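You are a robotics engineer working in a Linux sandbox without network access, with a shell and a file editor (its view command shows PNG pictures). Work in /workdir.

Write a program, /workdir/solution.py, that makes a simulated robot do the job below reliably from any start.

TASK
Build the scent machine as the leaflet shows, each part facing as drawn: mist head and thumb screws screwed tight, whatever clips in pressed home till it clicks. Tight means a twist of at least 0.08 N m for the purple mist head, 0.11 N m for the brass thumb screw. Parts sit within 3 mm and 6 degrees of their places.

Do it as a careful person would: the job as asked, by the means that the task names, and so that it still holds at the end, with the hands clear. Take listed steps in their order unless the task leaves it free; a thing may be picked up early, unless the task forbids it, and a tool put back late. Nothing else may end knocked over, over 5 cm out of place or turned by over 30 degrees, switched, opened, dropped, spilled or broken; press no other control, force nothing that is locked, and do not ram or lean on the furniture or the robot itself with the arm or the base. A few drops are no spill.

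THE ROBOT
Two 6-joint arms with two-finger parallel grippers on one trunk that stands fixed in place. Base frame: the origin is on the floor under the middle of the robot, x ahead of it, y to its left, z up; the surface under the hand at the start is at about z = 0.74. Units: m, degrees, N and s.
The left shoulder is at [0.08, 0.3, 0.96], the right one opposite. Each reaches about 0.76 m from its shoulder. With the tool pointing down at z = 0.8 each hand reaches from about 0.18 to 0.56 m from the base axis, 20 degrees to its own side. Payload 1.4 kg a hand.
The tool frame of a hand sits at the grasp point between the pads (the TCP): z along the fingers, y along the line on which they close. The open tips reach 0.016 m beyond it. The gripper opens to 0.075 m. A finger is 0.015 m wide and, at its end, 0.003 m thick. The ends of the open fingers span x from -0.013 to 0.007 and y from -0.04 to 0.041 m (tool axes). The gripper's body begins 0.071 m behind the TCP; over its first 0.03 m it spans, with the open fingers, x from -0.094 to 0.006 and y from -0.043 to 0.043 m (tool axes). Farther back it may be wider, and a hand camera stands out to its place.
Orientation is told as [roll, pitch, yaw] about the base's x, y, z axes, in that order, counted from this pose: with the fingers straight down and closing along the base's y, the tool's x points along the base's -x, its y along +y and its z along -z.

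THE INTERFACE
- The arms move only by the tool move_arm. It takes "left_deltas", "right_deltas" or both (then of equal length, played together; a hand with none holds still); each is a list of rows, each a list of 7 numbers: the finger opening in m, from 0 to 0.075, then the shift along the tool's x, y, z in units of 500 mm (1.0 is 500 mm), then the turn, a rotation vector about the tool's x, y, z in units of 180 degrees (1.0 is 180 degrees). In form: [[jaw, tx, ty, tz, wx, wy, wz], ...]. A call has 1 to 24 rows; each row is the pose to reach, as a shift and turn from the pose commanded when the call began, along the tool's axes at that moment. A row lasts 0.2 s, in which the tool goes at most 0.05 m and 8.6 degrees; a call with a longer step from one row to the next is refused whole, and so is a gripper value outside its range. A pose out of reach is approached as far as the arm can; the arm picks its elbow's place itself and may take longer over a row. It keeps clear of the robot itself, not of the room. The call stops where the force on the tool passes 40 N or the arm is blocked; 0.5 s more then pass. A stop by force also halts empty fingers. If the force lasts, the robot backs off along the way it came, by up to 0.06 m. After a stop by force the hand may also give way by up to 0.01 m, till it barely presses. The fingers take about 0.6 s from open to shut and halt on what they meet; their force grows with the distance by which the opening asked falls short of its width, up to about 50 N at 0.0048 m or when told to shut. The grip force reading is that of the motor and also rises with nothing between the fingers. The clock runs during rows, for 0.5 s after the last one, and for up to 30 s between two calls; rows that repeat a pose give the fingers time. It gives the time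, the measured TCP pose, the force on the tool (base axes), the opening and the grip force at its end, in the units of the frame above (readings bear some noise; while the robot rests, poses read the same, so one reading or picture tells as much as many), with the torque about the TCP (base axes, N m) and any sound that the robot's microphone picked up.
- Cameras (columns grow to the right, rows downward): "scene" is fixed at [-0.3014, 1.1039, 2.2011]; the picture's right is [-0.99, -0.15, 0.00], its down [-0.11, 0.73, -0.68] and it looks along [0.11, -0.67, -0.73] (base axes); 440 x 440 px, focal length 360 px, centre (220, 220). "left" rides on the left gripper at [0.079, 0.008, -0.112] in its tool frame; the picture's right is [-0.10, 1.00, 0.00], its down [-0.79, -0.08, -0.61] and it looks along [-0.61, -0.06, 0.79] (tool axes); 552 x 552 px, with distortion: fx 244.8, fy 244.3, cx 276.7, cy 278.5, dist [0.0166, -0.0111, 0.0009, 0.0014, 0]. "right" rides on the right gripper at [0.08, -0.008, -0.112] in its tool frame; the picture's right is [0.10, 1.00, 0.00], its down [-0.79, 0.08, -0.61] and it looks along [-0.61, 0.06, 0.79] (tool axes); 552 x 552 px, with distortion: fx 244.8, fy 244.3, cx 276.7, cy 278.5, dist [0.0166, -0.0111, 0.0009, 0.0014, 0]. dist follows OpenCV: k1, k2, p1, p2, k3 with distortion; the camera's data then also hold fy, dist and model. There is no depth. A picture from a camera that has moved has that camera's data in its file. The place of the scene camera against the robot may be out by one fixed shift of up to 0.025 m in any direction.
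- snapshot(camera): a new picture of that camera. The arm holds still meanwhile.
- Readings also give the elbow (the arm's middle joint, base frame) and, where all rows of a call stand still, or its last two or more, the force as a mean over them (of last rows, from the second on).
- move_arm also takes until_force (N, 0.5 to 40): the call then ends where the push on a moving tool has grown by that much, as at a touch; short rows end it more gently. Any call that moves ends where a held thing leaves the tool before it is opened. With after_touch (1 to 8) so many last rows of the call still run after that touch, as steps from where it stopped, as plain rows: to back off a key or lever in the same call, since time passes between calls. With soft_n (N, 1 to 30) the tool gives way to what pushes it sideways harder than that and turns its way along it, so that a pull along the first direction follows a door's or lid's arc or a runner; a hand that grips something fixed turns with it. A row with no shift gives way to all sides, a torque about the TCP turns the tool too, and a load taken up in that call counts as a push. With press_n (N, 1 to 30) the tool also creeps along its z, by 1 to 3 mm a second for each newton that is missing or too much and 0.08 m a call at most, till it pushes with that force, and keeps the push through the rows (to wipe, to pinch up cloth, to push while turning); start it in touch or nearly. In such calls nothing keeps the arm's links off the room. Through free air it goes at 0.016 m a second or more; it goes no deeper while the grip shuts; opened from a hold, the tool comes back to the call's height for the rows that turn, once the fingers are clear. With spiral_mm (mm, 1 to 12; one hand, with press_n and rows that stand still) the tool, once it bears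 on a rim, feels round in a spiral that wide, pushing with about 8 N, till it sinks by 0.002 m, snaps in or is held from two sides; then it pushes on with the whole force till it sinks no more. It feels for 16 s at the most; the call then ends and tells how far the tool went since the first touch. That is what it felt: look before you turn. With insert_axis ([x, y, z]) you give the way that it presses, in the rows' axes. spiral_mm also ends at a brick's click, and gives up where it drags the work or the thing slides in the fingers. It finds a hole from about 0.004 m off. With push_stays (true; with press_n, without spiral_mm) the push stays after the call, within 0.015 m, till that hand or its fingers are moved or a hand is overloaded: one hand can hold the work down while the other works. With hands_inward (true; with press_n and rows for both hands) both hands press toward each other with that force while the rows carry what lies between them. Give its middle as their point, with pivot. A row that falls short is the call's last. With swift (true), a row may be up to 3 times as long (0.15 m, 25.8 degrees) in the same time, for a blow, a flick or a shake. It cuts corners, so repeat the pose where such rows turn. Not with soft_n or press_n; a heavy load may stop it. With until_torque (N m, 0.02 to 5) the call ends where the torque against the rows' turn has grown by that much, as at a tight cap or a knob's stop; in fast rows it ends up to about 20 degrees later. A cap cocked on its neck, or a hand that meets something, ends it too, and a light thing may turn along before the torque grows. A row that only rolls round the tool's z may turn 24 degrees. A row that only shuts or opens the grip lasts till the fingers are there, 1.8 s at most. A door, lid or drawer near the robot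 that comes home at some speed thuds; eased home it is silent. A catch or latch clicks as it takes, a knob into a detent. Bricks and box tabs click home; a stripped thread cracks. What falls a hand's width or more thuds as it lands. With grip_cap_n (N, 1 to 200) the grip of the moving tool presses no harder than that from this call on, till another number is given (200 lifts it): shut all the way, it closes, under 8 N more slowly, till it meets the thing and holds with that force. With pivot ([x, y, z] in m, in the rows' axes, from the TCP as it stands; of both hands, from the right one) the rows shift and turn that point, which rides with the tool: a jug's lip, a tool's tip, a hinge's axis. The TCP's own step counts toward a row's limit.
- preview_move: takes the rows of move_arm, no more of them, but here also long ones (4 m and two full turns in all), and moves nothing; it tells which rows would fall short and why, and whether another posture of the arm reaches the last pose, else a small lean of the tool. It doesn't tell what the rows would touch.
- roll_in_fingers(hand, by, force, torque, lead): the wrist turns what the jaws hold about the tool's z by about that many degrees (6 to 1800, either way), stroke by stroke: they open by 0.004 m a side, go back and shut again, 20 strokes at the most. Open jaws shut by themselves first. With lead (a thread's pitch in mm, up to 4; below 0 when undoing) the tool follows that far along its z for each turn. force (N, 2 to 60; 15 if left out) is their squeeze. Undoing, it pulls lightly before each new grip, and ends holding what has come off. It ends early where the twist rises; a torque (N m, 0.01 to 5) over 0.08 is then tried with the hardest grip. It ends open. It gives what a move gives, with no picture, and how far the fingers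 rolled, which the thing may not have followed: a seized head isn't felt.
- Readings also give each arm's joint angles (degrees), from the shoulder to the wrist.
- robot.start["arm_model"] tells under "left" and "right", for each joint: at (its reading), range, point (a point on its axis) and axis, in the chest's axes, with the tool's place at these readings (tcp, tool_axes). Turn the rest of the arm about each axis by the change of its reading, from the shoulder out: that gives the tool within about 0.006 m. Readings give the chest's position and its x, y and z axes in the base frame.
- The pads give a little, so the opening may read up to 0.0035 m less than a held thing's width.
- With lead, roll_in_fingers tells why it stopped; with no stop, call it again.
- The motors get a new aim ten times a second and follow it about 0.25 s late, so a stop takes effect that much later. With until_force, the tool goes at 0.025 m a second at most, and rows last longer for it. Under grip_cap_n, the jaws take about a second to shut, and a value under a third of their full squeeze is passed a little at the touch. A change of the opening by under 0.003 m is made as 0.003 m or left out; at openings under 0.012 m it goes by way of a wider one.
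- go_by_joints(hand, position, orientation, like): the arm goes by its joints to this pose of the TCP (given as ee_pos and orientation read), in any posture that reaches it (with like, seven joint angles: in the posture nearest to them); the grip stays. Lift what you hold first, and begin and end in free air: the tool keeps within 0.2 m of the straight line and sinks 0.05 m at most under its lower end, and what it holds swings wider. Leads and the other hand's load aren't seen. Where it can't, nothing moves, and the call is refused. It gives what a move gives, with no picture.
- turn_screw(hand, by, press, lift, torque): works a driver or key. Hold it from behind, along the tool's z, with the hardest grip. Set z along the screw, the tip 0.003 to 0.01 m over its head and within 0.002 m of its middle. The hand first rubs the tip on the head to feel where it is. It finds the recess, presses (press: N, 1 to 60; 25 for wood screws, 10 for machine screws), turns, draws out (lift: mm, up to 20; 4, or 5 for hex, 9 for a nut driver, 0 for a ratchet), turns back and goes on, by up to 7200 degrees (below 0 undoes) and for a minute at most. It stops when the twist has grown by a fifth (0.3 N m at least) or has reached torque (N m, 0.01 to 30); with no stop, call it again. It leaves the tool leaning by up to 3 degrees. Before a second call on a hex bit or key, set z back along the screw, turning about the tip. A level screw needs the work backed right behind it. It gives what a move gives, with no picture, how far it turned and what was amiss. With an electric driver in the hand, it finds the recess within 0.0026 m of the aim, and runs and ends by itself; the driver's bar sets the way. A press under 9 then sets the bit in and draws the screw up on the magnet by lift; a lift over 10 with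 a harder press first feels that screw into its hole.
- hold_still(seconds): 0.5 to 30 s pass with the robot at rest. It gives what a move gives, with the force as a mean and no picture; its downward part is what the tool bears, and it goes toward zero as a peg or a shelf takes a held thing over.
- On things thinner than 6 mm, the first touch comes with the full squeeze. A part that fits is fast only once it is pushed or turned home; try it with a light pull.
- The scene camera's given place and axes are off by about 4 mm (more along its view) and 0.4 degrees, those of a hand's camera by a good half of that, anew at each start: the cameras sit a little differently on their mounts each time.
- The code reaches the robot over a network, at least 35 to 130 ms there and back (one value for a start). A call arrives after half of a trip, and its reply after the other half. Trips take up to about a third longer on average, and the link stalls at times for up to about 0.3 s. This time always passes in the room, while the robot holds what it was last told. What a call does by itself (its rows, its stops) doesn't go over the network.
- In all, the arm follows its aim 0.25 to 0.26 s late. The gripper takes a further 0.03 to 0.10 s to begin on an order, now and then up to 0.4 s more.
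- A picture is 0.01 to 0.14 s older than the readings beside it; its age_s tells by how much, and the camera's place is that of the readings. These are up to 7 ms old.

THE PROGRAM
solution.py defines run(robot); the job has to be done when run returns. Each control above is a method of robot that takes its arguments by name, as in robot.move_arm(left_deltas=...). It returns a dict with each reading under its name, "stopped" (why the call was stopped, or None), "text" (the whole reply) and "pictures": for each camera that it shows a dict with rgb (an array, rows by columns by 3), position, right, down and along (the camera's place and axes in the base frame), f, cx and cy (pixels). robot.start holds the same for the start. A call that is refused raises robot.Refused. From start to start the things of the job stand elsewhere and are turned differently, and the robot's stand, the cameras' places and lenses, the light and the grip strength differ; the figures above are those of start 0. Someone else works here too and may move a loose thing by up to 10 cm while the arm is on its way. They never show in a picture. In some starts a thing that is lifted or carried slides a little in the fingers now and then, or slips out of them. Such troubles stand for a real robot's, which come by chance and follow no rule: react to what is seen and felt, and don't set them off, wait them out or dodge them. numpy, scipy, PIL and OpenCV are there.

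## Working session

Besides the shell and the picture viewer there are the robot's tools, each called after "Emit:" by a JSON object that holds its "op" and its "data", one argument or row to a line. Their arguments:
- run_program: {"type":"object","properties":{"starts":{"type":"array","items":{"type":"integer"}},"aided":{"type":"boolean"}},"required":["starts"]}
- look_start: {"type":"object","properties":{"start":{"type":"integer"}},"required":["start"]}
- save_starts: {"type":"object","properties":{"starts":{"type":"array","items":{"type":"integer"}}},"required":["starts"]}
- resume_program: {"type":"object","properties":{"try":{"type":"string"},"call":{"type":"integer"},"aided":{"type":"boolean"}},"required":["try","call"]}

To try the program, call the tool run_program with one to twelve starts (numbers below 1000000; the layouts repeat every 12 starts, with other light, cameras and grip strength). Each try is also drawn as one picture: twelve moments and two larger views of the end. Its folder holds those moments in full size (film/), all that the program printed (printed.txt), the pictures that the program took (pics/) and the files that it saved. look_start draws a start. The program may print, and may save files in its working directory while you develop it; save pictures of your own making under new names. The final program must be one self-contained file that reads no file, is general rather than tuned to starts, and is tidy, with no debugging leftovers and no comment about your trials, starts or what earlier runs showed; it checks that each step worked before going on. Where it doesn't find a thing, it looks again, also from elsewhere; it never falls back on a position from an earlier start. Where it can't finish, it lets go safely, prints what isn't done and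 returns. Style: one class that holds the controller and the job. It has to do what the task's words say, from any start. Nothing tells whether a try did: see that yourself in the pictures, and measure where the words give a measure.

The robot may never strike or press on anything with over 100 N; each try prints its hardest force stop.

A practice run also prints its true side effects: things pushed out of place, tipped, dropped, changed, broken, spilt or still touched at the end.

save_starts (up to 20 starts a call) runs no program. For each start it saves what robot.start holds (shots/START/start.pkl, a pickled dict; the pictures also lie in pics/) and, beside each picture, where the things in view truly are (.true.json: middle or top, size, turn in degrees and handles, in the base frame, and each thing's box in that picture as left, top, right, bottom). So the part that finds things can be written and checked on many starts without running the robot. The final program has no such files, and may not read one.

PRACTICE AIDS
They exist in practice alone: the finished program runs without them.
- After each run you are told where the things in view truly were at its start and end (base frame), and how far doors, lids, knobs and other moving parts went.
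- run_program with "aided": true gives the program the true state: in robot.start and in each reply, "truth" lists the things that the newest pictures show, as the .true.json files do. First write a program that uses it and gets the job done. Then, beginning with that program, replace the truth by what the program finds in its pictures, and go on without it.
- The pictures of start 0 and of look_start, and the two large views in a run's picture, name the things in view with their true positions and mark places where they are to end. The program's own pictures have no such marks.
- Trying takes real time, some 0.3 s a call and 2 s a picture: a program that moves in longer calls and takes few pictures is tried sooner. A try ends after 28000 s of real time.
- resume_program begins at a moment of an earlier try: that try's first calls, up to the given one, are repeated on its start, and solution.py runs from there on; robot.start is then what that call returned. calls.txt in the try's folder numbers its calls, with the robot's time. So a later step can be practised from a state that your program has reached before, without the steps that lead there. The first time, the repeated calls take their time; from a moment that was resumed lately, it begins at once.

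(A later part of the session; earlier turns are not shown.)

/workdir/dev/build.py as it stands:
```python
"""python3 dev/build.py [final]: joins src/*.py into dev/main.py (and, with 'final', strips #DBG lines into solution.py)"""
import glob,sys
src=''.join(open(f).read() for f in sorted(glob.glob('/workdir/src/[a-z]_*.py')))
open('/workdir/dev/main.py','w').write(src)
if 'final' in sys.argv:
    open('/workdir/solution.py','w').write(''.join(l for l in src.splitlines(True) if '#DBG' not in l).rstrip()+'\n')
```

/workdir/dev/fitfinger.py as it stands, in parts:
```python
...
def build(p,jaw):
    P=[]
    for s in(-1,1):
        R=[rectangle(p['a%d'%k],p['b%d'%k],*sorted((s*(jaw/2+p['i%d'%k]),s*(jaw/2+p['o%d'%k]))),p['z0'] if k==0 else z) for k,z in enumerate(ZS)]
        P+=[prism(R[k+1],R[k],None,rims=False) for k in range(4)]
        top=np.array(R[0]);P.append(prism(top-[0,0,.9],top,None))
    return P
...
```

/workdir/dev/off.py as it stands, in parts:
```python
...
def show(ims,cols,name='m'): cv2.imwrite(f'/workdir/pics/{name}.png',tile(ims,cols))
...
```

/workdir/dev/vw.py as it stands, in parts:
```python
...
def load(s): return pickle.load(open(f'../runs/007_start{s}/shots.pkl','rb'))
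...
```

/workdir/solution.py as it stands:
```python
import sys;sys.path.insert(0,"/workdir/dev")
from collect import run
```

Emit:
{"op": "run_program", "data": {
  "starts": [24,25,26,27,28,29,30,31,32,33,34,35],
  "aided": true
}}

```text
start 24: the program ran to its end; ended at 40 s after 36 calls; force stops 0; side effects: none; picture: runs/011_start24/film.png
truly, at the start (base frame, m): scent machine chassis middle [0.51, -0.123, 0.784], turned 97.0 degrees; black fan middle [0.524, -0.286, 0.76], turned 25.0 degrees; yellow air filter middle [0.412, -0.449, 0.768], turned -90.0 degrees; air pump middle [0.628, -0.402, 0.771], turned -40.0 degrees; square oil bottle middle [0.567, -0.437, 0.769], turned 28.0 degrees; white suction tube middle [0.493, -0.483, 0.763], turned -118.0 degrees; white cover middle [0.572, 0.185, 0.794], turned -90.0 degrees; blue cell middle [0.343, 0.3, 0.747], turned -69.0 degrees; blue cell middle [0.42, 0.18, 0.753], turned 40.0 degrees; blue cell middle [0.448, 0.268, 0.756], turned -90.0 degrees; blue cell middle [0.428, 0.103, 0.753], turned 107.0 degrees; red cell strap middle [0.467, 0.13, 0.751], turned 0.0 degrees; green circuit card middle [0.361, -0.555, 0.746], turned -76.0 degrees; orange air bridge middle [0.46, -0.416, 0.753], turned 100.0 degrees; purple mist head middle [0.593, -0.338, 0.761], turned -168.0 degrees; brass thumb screw middle [0.344, -0.45, 0.752], turned 67.0 degrees
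truly, at the end (base frame, m): scent machine chassis middle [0.51, -0.123, 0.784], turned 97.0 degrees; black fan middle [0.524, -0.286, 0.76], turned 25.0 degrees; yellow air filter middle [0.412, -0.449, 0.768], turned -90.0 degrees; square oil bottle middle [0.567, -0.437, 0.769], turned 28.0 degrees; white suction tube middle [0.493, -0.483, 0.763], turned -118.0 degrees; white cover middle [0.572, 0.185, 0.794], turned -90.0 degrees; blue cell middle [0.42, 0.18, 0.753], turned 40.0 degrees; blue cell middle [0.428, 0.103, 0.753], turned 107.0 degrees; red cell strap middle [0.467, 0.13, 0.751], turned 0.0 degrees; green circuit card middle [0.361, -0.555, 0.746], turned -76.0 degrees; orange air bridge middle [0.46, -0.416, 0.753], turned 100.0 degrees; purple mist head middle [0.593, -0.338, 0.761], turned -168.0 degrees; brass thumb screw middle [0.641, -0.508, 0.758], turned 83.0 degrees; brass thumb screw middle [0.344, -0.45, 0.752], turned 67.0 degrees; black timer wheel middle [0.34, 0.176, 0.747], turned 90.0 degrees; machine fittings board middle [0.512, -0.449, 0.763], turned -90.0 degrees

start 25: the program ran to its end; ended at 40 s after 36 calls; force stops 0; side effects: none; picture: runs/011_start25/film.png
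truly, at the start (base frame, m): scent machine chassis middle [0.575, -0.077, 0.784], turned 43.0 degrees; black fan middle [0.544, -0.309, 0.766], turned -104.0 degrees; air pump middle [0.395, -0.315, 0.765], turned 93.0 degrees; square oil bottle middle [0.48, -0.448, 0.769], turned 180.0 degrees; white suction tube middle [0.67, -0.288, 0.769], turned -111.0 degrees; white cover middle [0.622, 0.235, 0.794], turned -90.0 degrees; blue cell middle [0.404, 0.299, 0.755], turned 14.0 degrees; blue cell middle [0.46, 0.052, 0.747], turned 35.0 degrees; blue cell middle [0.384, 0.195, 0.747], turned 25.0 degrees; blue cell middle [0.499, 0.335, 0.758], turned -4.0 degrees; red cell strap middle [0.517, 0.18, 0.751], turned 0.0 degrees; green circuit card middle [0.54, -0.519, 0.745], turned 175.0 degrees; orange air bridge middle [0.494, -0.279, 0.753], turned 55.0 degrees; purple mist head middle [0.605, -0.406, 0.761], turned -170.0 degrees; brass thumb screw middle [0.423, -0.495, 0.758], turned 59.0 degrees; brass thumb screw middle [0.666, -0.446, 0.758], turned -125.0 degrees
truly, at the end (base frame, m): scent machine chassis middle [0.575, -0.077, 0.784], turned 43.0 degrees; black fan middle [0.544, -0.309, 0.766], turned -104.0 degrees; yellow air filter middle [0.453, -0.375, 0.768], turned -90.0 degrees; air pump middle [0.395, -0.315, 0.765], turned 93.0 degrees; square oil bottle middle [0.48, -0.448, 0.769], turned 180.0 degrees; white cover middle [0.622, 0.235, 0.794], turned -90.0 degrees; blue cell middle [0.404, 0.299, 0.755], turned 14.0 degrees; blue cell middle [0.46, 0.052, 0.747], turned 35.0 degrees; blue cell middle [0.499, 0.335, 0.758], turned -4.0 degrees; red cell strap middle [0.517, 0.18, 0.751], turned 0.0 degrees; green circuit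 card middle [0.54, -0.519, 0.745], turned 175.0 degrees; orange air bridge middle [0.494, -0.279, 0.753], turned 55.0 degrees; purple mist head middle [0.605, -0.406, 0.761], turned -170.0 degrees; brass thumb screw middle [0.423, -0.495, 0.758], turned 59.0 degrees; brass thumb screw middle [0.666, -0.446, 0.758], turned -125.0 degrees; silver nozzle middle [0.501, 0.089, 0.749], turned -149.0 degrees

start 26: the program ran to its end; ended at 41 s after 36 calls; force stops 0; side effects: none; picture: runs/011_start26/film.png
truly, at the start (base frame, m): scent machine chassis middle [0.586, 0.016, 0.784], turned -174.0 degrees; black fan middle [0.573, -0.178, 0.766], turned -137.0 degrees; yellow air filter middle [0.453, -0.275, 0.768], turned -90.0 degrees; air pump middle [0.5, -0.233, 0.771], turned 98.0 degrees; square oil bottle middle [0.573, -0.339, 0.769], turned -124.0 degrees; white suction tube middle [0.62, -0.176, 0.751], turned -6.0 degrees; white cover middle [0.622, 0.335, 0.794], turned -90.0 degrees; blue cell middle [0.449, 0.295, 0.753], turned 59.0 degrees; blue cell middle [0.522, 0.483, 0.747], turned 9.0 degrees; blue cell middle [0.612, 0.492, 0.747], turned -5.0 degrees; blue cell middle [0.434, 0.435, 0.758], turned 67.0 degrees; red cell strap middle [0.517, 0.28, 0.751], turned 0.0 degrees; green circuit card middle [0.41, -0.137, 0.747], turned -69.0 degrees; orange air bridge middle [0.512, -0.121, 0.747], turned 3.0 degrees; purple mist head middle [0.711, -0.27, 0.755], turned -100.0 degrees; brass thumb screw middle [0.396, -0.312, 0.752], turned 52.0 degrees
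truly, at the end (base frame, m): scent machine chassis middle [0.586, 0.016, 0.784], turned -174.0 degrees; black fan middle [0.573, -0.178, 0.766], turned -137.0 degrees; yellow air filter middle [0.453, -0.275, 0.768], turned -90.0 degrees; air pump middle [0.5, -0.233, 0.771], turned 98.0 degrees; square oil bottle middle [0.573, -0.339, 0.769], turned -124.0 degrees; white suction tube middle [0.62, -0.176, 0.751], turned -6.0 degrees; white cover middle [0.622, 0.335, 0.794], turned -90.0 degrees; red cell strap middle [0.517, 0.28, 0.751], turned 0.0 degrees; green circuit card middle [0.41, -0.137, 0.747], turned -69.0 degrees; orange air bridge middle [0.512, -0.121, 0.747], turned 3.0 degrees; purple mist head middle [0.711, -0.27, 0.755], turned -100.0 degrees; brass thumb screw middle [0.396, -0.312, 0.752], turned 52.0 degrees; brass thumb screw middle [0.529, -0.457, 0.752], turned 97.0 degrees; machine parts board middle [0.553, 0.335, 0.745], turned -90.0 degrees; machine fittings board middle [0.553, -0.275, 0.763], turned -90.0 degrees

start 27: the program ran to its end; ended at 44 s after 36 calls; force stops 0; side effects: none; picture: runs/011_start27/film.png
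truly, at the start (base frame, m): scent machine chassis middle [0.537, -0.105, 0.784], turned 160.0 degrees; black fan middle [0.662, -0.35, 0.746], turned -56.0 degrees; yellow air filter middle [0.396, -0.413, 0.768], turned -89.0 degrees; air pump middle [0.661, -0.455, 0.765], turned 24.0 degrees; square oil bottle middle [0.562, -0.358, 0.769], turned 97.0 degrees; white suction tube middle [0.378, -0.536, 0.769], turned 54.0 degrees; white cover middle [0.572, 0.185, 0.794], turned -90.0 degrees; blue cell middle [0.447, 0.219, 0.753], turned 13.0 degrees; blue cell middle [0.381, 0.219, 0.756], turned 96.0 degrees; blue cell middle [0.398, 0.351, 0.747], turned 167.0 degrees; blue cell middle [0.478, 0.268, 0.756], turned -90.0 degrees; red cell strap middle [0.467, 0.13, 0.751], turned 0.0 degrees; green circuit card middle [0.496, -0.32, 0.75], turned 71.0 degrees; orange air bridge middle [0.578, -0.502, 0.753], turned 88.0 degrees; purple mist head middle [0.517, -0.433, 0.761], turned -5.0 degrees; brass thumb screw middle [0.368, -0.355, 0.758], turned -166.0 degrees
truly, at the end (base frame, m): scent machine chassis middle [0.537, -0.105, 0.784], turned 160.0 degrees; black fan middle [0.662, -0.35, 0.746], turned -56.0 degrees; yellow air filter middle [0.396, -0.413, 0.768], turned -89.0 degrees; air pump middle [0.661, -0.455, 0.765], turned 24.0 degrees; square oil bottle middle [0.562, -0.358, 0.769], turned 97.0 degrees; white suction tube middle [0.378, -0.536, 0.769], turned 54.0 degrees; white cover middle [0.572, 0.185, 0.794], turned -90.0 degrees; blue cell middle [0.447, 0.219, 0.753], turned 13.0 degrees; blue cell middle [0.381, 0.219, 0.756], turned 96.0 degrees; red cell strap middle [0.467, 0.13, 0.751], turned 0.0 degrees; green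 circuit card middle [0.496, -0.32, 0.75], turned 71.0 degrees; orange air bridge middle [0.578, -0.502, 0.753], turned 88.0 degrees; purple mist head middle [0.517, -0.433, 0.761], turned -5.0 degrees; brass thumb screw middle [0.368, -0.355, 0.758], turned -166.0 degrees; brass thumb screw middle [0.443, -0.372, 0.758], turned 112.0 degrees; silver nozzle middle [0.345, 0.084, 0.749], turned -158.0 degrees

start 28: the program ran to its end; ended at 41 s after 36 calls; force stops 0; side effects: none; picture: runs/011_start28/film.png
truly, at the start (base frame, m): scent machine chassis middle [0.559, -0.075, 0.784], turned -162.0 degrees; black fan middle [0.434, -0.394, 0.763], turned 92.0 degrees; yellow air filter middle [0.455, -0.375, 0.768], turned -90.0 degrees; air pump middle [0.712, -0.359, 0.765], turned -33.0 degrees; square oil bottle middle [0.551, -0.335, 0.769], turned 39.0 degrees; white suction tube middle [0.408, -0.515, 0.763], turned -135.0 degrees; white cover middle [0.623, 0.238, 0.794], turned -92.0 degrees; blue cell middle [0.569, 0.388, 0.747], turned -13.0 degrees; blue cell middle [0.483, 0.367, 0.758], turned 60.0 degrees; blue cell middle [0.4, 0.166, 0.754], turned -161.0 degrees; blue cell middle [0.377, 0.193, 0.747], turned 116.0 degrees; red cell strap middle [0.517, 0.187, 0.751], turned -2.0 degrees; green circuit card middle [0.571, -0.237, 0.746], turned 169.0 degrees; orange air bridge middle [0.705, -0.229, 0.747], turned -178.0 degrees; purple mist head middle [0.496, -0.34, 0.761], turned 14.0 degrees; silver nozzle middle [0.543, 0.086, 0.749], turned 13.0 degrees
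truly, at the end (base frame, m): scent machine chassis middle [0.559, -0.075, 0.784], turned -162.0 degrees; black fan middle [0.434, -0.394, 0.763], turned 92.0 degrees; yellow air filter middle [0.455, -0.375, 0.768], turned -90.0 degrees; air pump middle [0.712, -0.359, 0.765], turned -33.0 degrees; square oil bottle middle [0.551, -0.335, 0.769], turned 39.0 degrees; white suction tube middle [0.408, -0.515, 0.763], turned -135.0 degrees; white cover middle [0.623, 0.238, 0.794], turned -92.0 degrees; blue cell middle [0.569, 0.388, 0.747], turned -13.0 degrees; blue cell middle [0.483, 0.367, 0.758], turned 60.0 degrees; blue cell middle [0.4, 0.166, 0.754], turned -161.0 degrees; blue cell middle [0.377, 0.193, 0.747], turned 116.0 degrees; red cell strap middle [0.517, 0.187, 0.751], turned -2.0 degrees; green circuit card middle [0.571, -0.237, 0.746], turned 169.0 degrees; orange air bridge middle [0.705, -0.229, 0.747], turned -178.0 degrees; purple mist head middle [0.496, -0.34, 0.761], turned 14.0 degrees; brass thumb screw middle [0.748, -0.44, 0.75], turned 169.0 degrees

start 29: the program ran to its end; ended at 40 s after 36 calls; force stops 0; side effects: none; picture: runs/011_start29/film.png
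truly, at the start (base frame, m): scent machine chassis middle [0.604, -0.113, 0.784], turned -119.0 degrees; black fan middle [0.563, -0.44, 0.766], turned -47.0 degrees; yellow air filter middle [0.44, -0.427, 0.768], turned -90.0 degrees; air pump middle [0.712, -0.397, 0.765], turned -30.0 degrees; square oil bottle middle [0.556, -0.516, 0.769], turned -12.0 degrees; white suction tube middle [0.604, -0.409, 0.769], turned -67.0 degrees; white cover middle [0.622, 0.185, 0.794], turned -90.0 degrees; blue cell middle [0.519, 0.247, 0.758], turned 119.0 degrees; blue cell middle [0.4, 0.329, 0.747], turned 175.0 degrees; blue cell middle [0.46, 0.046, 0.754], turned -84.0 degrees; blue cell middle [0.393, 0.175, 0.752], turned -153.0 degrees; red cell strap middle [0.517, 0.13, 0.751], turned 0.0 degrees; green circuit card middle [0.524, -0.383, 0.75], turned 167.0 degrees; purple mist head middle [0.41, -0.239, 0.755], turned 88.0 degrees; brass thumb screw middle [0.624, -0.474, 0.758], turned -48.0 degrees; brass thumb screw middle [0.663, -0.459, 0.758], turned -85.0 degrees
truly, at the end (base frame, m): scent machine chassis middle [0.604, -0.113, 0.784], turned -119.0 degrees; black fan middle [0.563, -0.44, 0.766], turned -47.0 degrees; yellow air filter middle [0.44, -0.427, 0.768], turned -90.0 degrees; air pump middle [0.712, -0.397, 0.765], turned -30.0 degrees; square oil bottle middle [0.556, -0.516, 0.769], turned -12.0 degrees; white suction tube middle [0.604, -0.409, 0.769], turned -67.0 degrees; white cover middle [0.622, 0.185, 0.794], turned -90.0 degrees; blue cell middle [0.4, 0.329, 0.747], turned 175.0 degrees; blue cell middle [0.46, 0.046, 0.754], turned -84.0 degrees; blue cell middle [0.393, 0.175, 0.752], turned -153.0 degrees; red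 cell strap middle [0.517, 0.13, 0.751], turned 0.0 degrees; green circuit card middle [0.524, -0.383, 0.75], turned 167.0 degrees; orange air bridge middle [0.55, -0.343, 0.753], turned -5.0 degrees; purple mist head middle [0.41, -0.239, 0.755], turned 88.0 degrees; brass thumb screw middle [0.624, -0.474, 0.758], turned -48.0 degrees; brass thumb screw middle [0.663, -0.459, 0.758], turned -85.0 degrees

start 30: the program ran to its end; ended at 40 s after 36 calls; force stops 0; side effects: none; picture: runs/011_start30/film.png
truly, at the start (base frame, m): scent machine chassis middle [0.52, 0.075, 0.784], turned 175.0 degrees; black fan middle [0.413, -0.368, 0.76], turned 175.0 degrees; yellow air filter middle [0.453, -0.225, 0.768], turned -90.0 degrees; air pump middle [0.593, -0.132, 0.771], turned 96.0 degrees; square oil bottle middle [0.637, -0.323, 0.769], turned -56.0 degrees; white suction tube middle [0.562, -0.183, 0.769], turned 133.0 degrees; white cover middle [0.622, 0.385, 0.794], turned -90.0 degrees; blue cell middle [0.395, 0.401, 0.747], turned 104.0 degrees; blue cell middle [0.465, 0.413, 0.753], turned 43.0 degrees; blue cell middle [0.386, 0.533, 0.747], turned 24.0 degrees; red cell strap middle [0.488, 0.236, 0.745], turned 88.0 degrees; green circuit card middle [0.392, -0.082, 0.744], turned -141.0 degrees; orange air bridge middle [0.65, -0.261, 0.753], turned 173.0 degrees; purple mist head middle [0.514, -0.179, 0.761], turned -34.0 degrees; brass thumb screw middle [0.696, -0.083, 0.752], turned 30.0 degrees; brass thumb screw middle [0.399, -0.219, 0.752], turned -164.0 degrees
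truly, at the end (base frame, m): scent machine chassis middle [0.52, 0.075, 0.784], turned 175.0 degrees; black fan middle [0.413, -0.368, 0.76], turned 175.0 degrees; yellow air filter middle [0.453, -0.225, 0.768], turned -90.0 degrees; air pump middle [0.593, -0.132, 0.771], turned 96.0 degrees; square oil bottle middle [0.637, -0.323, 0.769], turned -56.0 degrees; white suction tube middle [0.562, -0.183, 0.769], turned 133.0 degrees; white cover middle [0.622, 0.385, 0.794], turned -90.0 degrees; green circuit card middle [0.392, -0.082, 0.744], turned -141.0 degrees; purple mist head middle [0.514, -0.179, 0.761], turned -34.0 degrees; brass thumb screw middle [0.696, -0.083, 0.752], turned 30.0 degrees; brass thumb screw middle [0.399, -0.219, 0.752], turned -164.0 degrees; machine parts board middle [0.553, 0.385, 0.745], turned -90.0 degrees

start 31: the program ran to its end; ended at 40 s after 36 calls; force stops 0; side effects: none; picture: runs/011_start31/film.png
truly, at the start (base frame, m): scent machine chassis middle [0.536, -0.005, 0.784], turned -30.0 degrees; black fan middle [0.612, -0.446, 0.766], turned -31.0 degrees; air pump middle [0.692, -0.396, 0.771], turned -61.0 degrees; square oil bottle middle [0.622, -0.238, 0.769], turned -156.0 degrees; white suction tube middle [0.404, -0.195, 0.763], turned -110.0 degrees; white cover middle [0.622, 0.285, 0.794], turned -90.0 degrees; blue cell middle [0.47, 0.402, 0.758], turned 136.0 degrees; blue cell middle [0.438, 0.316, 0.755], turned 161.0 degrees; blue cell middle [0.448, 0.121, 0.747], turned 0.0 degrees; blue cell middle [0.528, 0.368, 0.756], turned -90.0 degrees; red cell strap middle [0.517, 0.23, 0.751], turned 0.0 degrees; green circuit card middle [0.534, -0.181,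 0.744], turned 4.0 degrees; orange air bridge middle [0.557, -0.287, 0.753], turned 35.0 degrees; purple mist head middle [0.605, -0.348, 0.761], turned 152.0 degrees; brass thumb screw middle [0.704, -0.175, 0.752], turned 98.0 degrees; brass thumb screw middle [0.403, -0.322, 0.752], turned -86.0 degrees
truly, at the end (base frame, m): scent machine chassis middle [0.536, -0.005, 0.784], turned -30.0 degrees; black fan middle [0.612, -0.446, 0.766], turned -31.0 degrees; yellow air filter middle [0.482, -0.342, 0.768], turned -88.0 degrees; square oil bottle middle [0.622, -0.238, 0.769], turned -156.0 degrees; white suction tube middle [0.404, -0.195, 0.763], turned -110.0 degrees; white cover middle [0.622, 0.285, 0.794], turned -90.0 degrees; blue cell middle [0.47, 0.402, 0.758], turned 136.0 degrees; blue cell middle [0.438, 0.316, 0.755], turned 161.0 degrees; blue cell middle [0.448, 0.121, 0.747], turned 0.0 degrees; blue cell middle [0.528, 0.368, 0.756], turned -90.0 degrees; red cell strap middle [0.517, 0.23, 0.751], turned 0.0 degrees; green circuit card middle [0.534, -0.181, 0.744], turned 4.0 degrees; orange air bridge middle [0.557, -0.287, 0.753], turned 35.0 degrees; purple mist head middle [0.605, -0.348, 0.761], turned 152.0 degrees; brass thumb screw middle [0.704, -0.175, 0.752], turned 98.0 degrees; brass thumb screw middle [0.403, -0.322, 0.752], turned -86.0 degrees

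start 32: the program ran to its end; ended at 41 s after 36 calls; force stops 0; side effects: none; picture: runs/011_start32/film.png
truly, at the start (base frame, m): scent machine chassis middle [0.506, 0.051, 0.784], turned -93.0 degrees; black fan middle [0.401, -0.284, 0.76], turned 106.0 degrees; air pump middle [0.53, -0.134, 0.765], turned -171.0 degrees; square oil bottle middle [0.61, -0.298, 0.769], turned 176.0 degrees; white cover middle [0.622, 0.349, 0.794], turned -89.0 degrees; blue cell middle [0.393, 0.465, 0.747], turned -81.0 degrees; blue cell middle [0.467, 0.429, 0.756], turned -89.0 degrees; blue cell middle [0.386, 0.295, 0.747], turned 133.0 degrees; blue cell middle [0.546, 0.496, 0.747], turned 0.0 degrees; red cell strap middle [0.518, 0.292, 0.751], turned 1.0 degrees; green circuit card middle [0.448, -0.121, 0.744], turned -113.0 degrees; orange air bridge middle [0.617, -0.184, 0.753], turned -9.0 degrees; purple mist head middle [0.686, -0.133, 0.755], turned -12.0 degrees; brass thumb screw middle [0.663, -0.352, 0.758], turned 167.0 degrees; brass thumb screw middle [0.619, -0.364, 0.758], turned -34.0 degrees; silver nozzle middle [0.477, 0.377, 0.755], turned -105.0 degrees
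truly, at the end (base frame, m): scent machine chassis middle [0.506, 0.051, 0.784], turned -93.0 degrees; black fan middle [0.401, -0.284, 0.76], turned 106.0 degrees; yellow air filter middle [0.471, -0.297, 0.768], turned -90.0 degrees; air pump middle [0.53, -0.134, 0.765], turned -171.0 degrees; square oil bottle middle [0.61, -0.298, 0.769], turned 176.0 degrees; white suction tube middle [0.464, -0.255, 0.769], turned 48.0 degrees; white cover middle [0.622, 0.349, 0.794], turned -89.0 degrees; blue cell middle [0.393, 0.465, 0.747], turned -81.0 degrees; blue cell middle [0.467, 0.429, 0.756], turned -89.0 degrees; blue cell middle [0.386, 0.295, 0.747], turned 133.0 degrees; blue cell middle [0.546, 0.496, 0.747], turned 0.0 degrees; red cell strap middle [0.518, 0.292, 0.751], turned 1.0 degrees; green circuit card middle [0.448, -0.121, 0.744], turned -113.0 degrees; orange air bridge middle [0.617, -0.184, 0.753], turned -9.0 degrees; purple mist head middle [0.686, -0.133, 0.755], turned -12.0 degrees; silver nozzle middle [0.477, 0.377, 0.755], turned -105.0 degrees

start 33: the program ran to its end; ended at 42 s after 36 calls; force stops 0; side effects: none; picture: runs/011_start33/film.png
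truly, at the start (base frame, m): scent machine chassis middle [0.532, -0.069, 0.784], turned 109.0 degrees; black fan middle [0.639, -0.338, 0.766], turned -105.0 degrees; yellow air filter middle [0.453, -0.375, 0.768], turned -90.0 degrees; air pump middle [0.709, -0.322, 0.765], turned -132.0 degrees; square oil bottle middle [0.499, -0.34, 0.769], turned -159.0 degrees; white suction tube middle [0.501, -0.288, 0.769], turned -125.0 degrees; white cover middle [0.622, 0.235, 0.794], turned -90.0 degrees; blue cell middle [0.396, 0.297, 0.753], turned -176.0 degrees; blue cell middle [0.471, 0.349, 0.758], turned -90.0 degrees; blue cell middle [0.456, 0.251, 0.753], turned -18.0 degrees; blue cell middle [0.489, 0.074, 0.747], turned -179.0 degrees; red cell strap middle [0.519, 0.199, 0.751], turned 166.0 degrees; green circuit card middle [0.703, -0.407, 0.746], turned 90.0 degrees; orange air bridge middle [0.578, -0.381, 0.753], turned -35.0 degrees; purple mist head middle [0.61, -0.466, 0.761], turned -133.0 degrees; brass thumb screw middle [0.398, -0.253, 0.752], turned 115.0 degrees
truly, at the end (base frame, m): scent machine chassis middle [0.532, -0.069, 0.784], turned 109.0 degrees; black fan middle [0.639, -0.338, 0.766], turned -105.0 degrees; yellow air filter middle [0.453, -0.375, 0.768], turned -90.0 degrees; air pump middle [0.709, -0.322, 0.765], turned -132.0 degrees; square oil bottle middle [0.499, -0.34, 0.769], turned -159.0 degrees; white suction tube middle [0.501, -0.288, 0.769], turned -125.0 degrees; white cover middle [0.622, 0.235, 0.794], turned -90.0 degrees; blue cell middle [0.396, 0.297, 0.753], turned -176.0 degrees; blue cell middle [0.471, 0.349, 0.758], turned -90.0 degrees; blue cell middle [0.456, 0.251, 0.753], turned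 -18.0 degrees; blue cell middle [0.489, 0.074, 0.747], turned -179.0 degrees; red cell strap middle [0.519, 0.199, 0.751], turned 166.0 degrees; green circuit card middle [0.703, -0.407, 0.746], turned 90.0 degrees; orange air bridge middle [0.578, -0.381, 0.753], turned -35.0 degrees; purple mist head middle [0.61, -0.466, 0.761], turned -133.0 degrees; brass thumb screw middle [0.398, -0.253, 0.752], turned 115.0 degrees

start 34: the program ran to its end; ended at 40 s after 36 calls; force stops 0; side effects: none; picture: runs/011_start34/film.png
truly, at the start (base frame, m): scent machine chassis middle [0.566, -0.055, 0.784], turned -6.0 degrees; black fan middle [0.451, -0.322, 0.766], turned 74.0 degrees; air pump middle [0.443, -0.374, 0.771], turned 125.0 degrees; square oil bottle middle [0.538, -0.33, 0.769], turned -90.0 degrees; white suction tube middle [0.649, -0.228, 0.763], turned 72.0 degrees; white cover middle [0.572, 0.235, 0.794], turned -90.0 degrees; blue cell middle [0.343, 0.294, 0.752], turned 147.0 degrees; blue cell middle [0.422, 0.252, 0.753], turned -147.0 degrees; blue cell middle [0.43, 0.378, 0.747], turned 1.0 degrees; blue cell middle [0.478, 0.318, 0.756], turned -90.0 degrees; red cell strap middle [0.467, 0.18, 0.751], turned 0.0 degrees; green circuit card middle [0.345, -0.269, 0.745], turned 75.0 degrees; orange air bridge middle [0.56, -0.433, 0.753], turned 177.0 degrees; purple mist head middle [0.625, -0.475, 0.761], turned 51.0 degrees; brass thumb screw middle [0.624, -0.339, 0.758], turned 33.0 degrees; brass thumb screw middle [0.356, -0.496, 0.752], turned 110.0 degrees
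truly, at the end (base frame, m): scent machine chassis middle [0.566, -0.055, 0.784], turned -6.0 degrees; black fan middle [0.451, -0.322, 0.766], turned 74.0 degrees; yellow air filter middle [0.403, -0.375, 0.768], turned -90.0 degrees; air pump middle [0.443, -0.374, 0.771], turned 125.0 degrees; square oil bottle middle [0.538, -0.33, 0.769], turned -90.0 degrees; white suction tube middle [0.649, -0.228, 0.763], turned 72.0 degrees; white cover middle [0.572, 0.235, 0.794], turned -90.0 degrees; blue cell middle [0.343, 0.294, 0.752], turned 147.0 degrees; blue cell middle [0.422, 0.252, 0.753], turned -147.0 degrees; blue cell middle [0.43, 0.378, 0.747], turned 1.0 degrees; blue cell middle [0.478, 0.318, 0.756], turned -90.0 degrees; red cell strap middle [0.467, 0.18, 0.751], turned 0.0 degrees; green circuit card middle [0.345, -0.269, 0.745], turned 75.0 degrees; orange air bridge middle [0.56, -0.433, 0.753], turned 177.0 degrees; purple mist head middle [0.625, -0.475, 0.761], turned 51.0 degrees; brass thumb screw middle [0.356, -0.496, 0.752], turned 110.0 degrees

start 35: the program ran to its end; ended at 42 s after 36 calls; force stops 0; side effects: none; picture: runs/011_start35/film.png
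truly, at the start (base frame, m): scent machine chassis middle [0.587, 0.073, 0.784], turned -116.0 degrees; black fan middle [0.572, -0.387, 0.746], turned 6.0 degrees; yellow air filter middle [0.453, -0.225, 0.768], turned -90.0 degrees; air pump middle [0.597, -0.138, 0.771], turned -80.0 degrees; square oil bottle middle [0.657, -0.304, 0.769], turned 72.0 degrees; white suction tube middle [0.415, -0.221, 0.773], turned 169.0 degrees; white cover middle [0.622, 0.385, 0.794], turned -90.0 degrees; blue cell middle [0.521, 0.528, 0.747], turned 10.0 degrees; blue cell middle [0.452, 0.288, 0.753], turned -99.0 degrees; blue cell middle [0.565, 0.235, 0.747], turned 177.0 degrees; blue cell middle [0.419, 0.553, 0.747], turned -140.0 degrees; red cell strap middle [0.517, 0.33, 0.751], turned 0.0 degrees; green circuit card middle [0.551, -0.119, 0.75], turned -41.0 degrees; orange air bridge middle [0.509, -0.166, 0.753], turned -104.0 degrees; purple mist head middle [0.479, -0.303, 0.761], turned 25.0 degrees; brass thumb screw middle [0.462, -0.371, 0.752], turned 155.0 degrees
truly, at the end (base frame, m): scent machine chassis middle [0.587, 0.073, 0.784], turned -116.0 degrees; black fan middle [0.572, -0.387, 0.746], turned 6.0 degrees; yellow air filter middle [0.453, -0.225, 0.768], turned -90.0 degrees; air pump middle [0.597, -0.138, 0.771], turned -80.0 degrees; square oil bottle middle [0.657, -0.304, 0.769], turned 72.0 degrees; white suction tube middle [0.415, -0.221, 0.773], turned 169.0 degrees; white cover middle [0.622, 0.385, 0.794], turned -90.0 degrees; blue cell middle [0.521, 0.528, 0.747], turned 10.0 degrees; blue cell middle [0.452, 0.288, 0.753], turned -99.0 degrees; blue cell middle [0.419, 0.553, 0.747], turned -140.0 degrees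; red cell strap middle [0.517, 0.33, 0.751], turned 0.0 degrees; green circuit card middle [0.551, -0.119, 0.75], turned -41.0 degrees; orange air bridge middle [0.509, -0.166, 0.753], turned -104.0 degrees; purple mist head middle [0.479, -0.303, 0.761], turned 25.0 degrees; brass thumb screw middle [0.462, -0.371, 0.752], turned 155.0 degrees; brass thumb screw middle [0.415, -0.306, 0.762], turned 71.0 degrees
```

```bash
cd /workdir
cd dev; cat > truth.py <<'EOF'
import pickle,numpy as np
SHORT={'chassis':'chassis','fan':'fan','filter':'filter','pump':'pump','bottle':'bottle','tube':'tube','cover':'cover','blue cell':'cell','strap':'strap','card':'card','bridge':'bridge','mist':'mist head','screw':'screw','wheel':'wheel','nozzle':'nozzle','fittings':'fittings tray','parts board':'parts tray','leaflet':'leaflet'}
def short(n): return [v for k,v in SHORT.items() if k in n][0]
def union(lists):
    out=[]
    for L in lists:
        for t in L or []:
            p=np.array(t['centre'])*1e3-[0,0,740];n=short(t['name'])
            if not any(o[0]==n and np.linalg.norm(o[1]-p)<6 for o in out):out.append((n,p,t['yaw'],t['tilt']))
    return sorted(out,key=lambda o:o[0])
if __name__=='__main__':
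    for s in range(24,36):
        U=union(x['truth'] for x in pickle.load(open(f'../runs/011_start{s}/shots.pkl','rb')))
        print(s%12,len(U),'; '.join('%s %d,%d,%d y%d t%d'%(n,*p.round(),y,t) for n,p,y,t in U if n in('screw','card','tube','nozzle','wheel','bridge','fan','leaflet') and (t>4 or n in('nozzle','wheel','leaflet'))))
EOF
python3 truth.py; python3 - <<'EOF'
from off import *
A=pickle.load(open('../runs/011_start28/shots.pkl','rb'))
show([cv2.resize(x['picture']['rgb'][:350,:,::-1][::-1,::-1],None,fx=.7,fy=.7,interpolation=cv2.INTER_AREA) for x in A],4)
print(A[3]['reading']['text'])
EOF
```

```text
0 21 card 361,-555,6 y-76 t95; leaflet 794,-136,133 y-84 t0; nozzle 405,333,9 y165 t0; tube 493,-483,23 y-118 t75; wheel 340,176,7 y90 t0
1 19 card 540,-519,5 y175 t71; nozzle 501,89,9 y-149 t0
2 22 bridge 512,-121,7 y3 t90; card 410,-137,7 y-69 t90; leaflet 884,-25,133 y-78 t0; nozzle 472,297,15 y157 t0; screw 529,-457,12 y97 t180; tube 620,-176,11 y-6 t84; wheel 531,191,7 y-113 t0
3 17 card 496,-320,10 y71 t90; fan 662,-350,6 y-56 t90
4 18 card 571,-237,6 y169 t98; fan 434,-394,23 y92 t47; nozzle 543,86,9 y13 t0; screw 748,-440,10 y169 t90
5 19 card 524,-383,10 y167 t90; nozzle 392,94,9 y103 t0; wheel 478,180,13 y76 t0
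6 22 card 392,-82,4 y-141 t90; leaflet 888,30,133 y-71 t0; nozzle 589,235,9 y122 t0; wheel 401,339,7 y-90 t0
7 19 card 534,-181,4 y4 t90; nozzle 395,273,9 y-62 t0; wheel 462,239,13 y9 t0
8 18 card 448,-121,4 y-113 t90; nozzle 477,377,15 y-105 t0
9 17 card 703,-407,6 y90 t97; screw 411,-457,12 y54 t18
10 21 card 345,-269,5 y75 t71; nozzle 410,90,9 y-70 t0; wheel 378,193,13 y-109 t0
11 17 card 551,-119,10 y-41 t90; fan 572,-387,6 y6 t90
clock: 10.8
left_ee_pos: [0.3907, 0.2923, 0.972]
left_orientation: [-0.4, 0.2, -0.1]
left_force: [-4.2, 0.0, -2.6]
left_torque: [0.03, -0.05, 0.01]
left_gripper_width: 0.075
left_grip_force: 0.0
left_joint angles: [1.0, 23.1, 0.0, 78.5, 78.6, 89.6, 0.9]
left_elbow: [0.184, 0.298, 1.2031]
right_ee_pos: [0.222, -0.4319, 0.9995]
right_orientation: [-0.3, -0.3, -19.9]
right_force: [0.9, -0.5, 0.5]
right_torque: [-0.03, -0.01, 0.01]
right_gripper_width: 0.075
right_grip_force: 0.1
right_joint angles: [-35.6, -4.9, 0.0, 104.8, 79.7, 90.2, -15.7]
right_elbow: [0.0579, -0.2991, 1.2229]
left joints allow a turn about the tool's z of: [120.0, -120.0]
chest position: [-0.0001, 0.0001, 0.96]
chest axes: [[1.0, 0.0, 0.0], [0.0, 1.0, 0.0], [0.0, 0.0, 1.0]]
```

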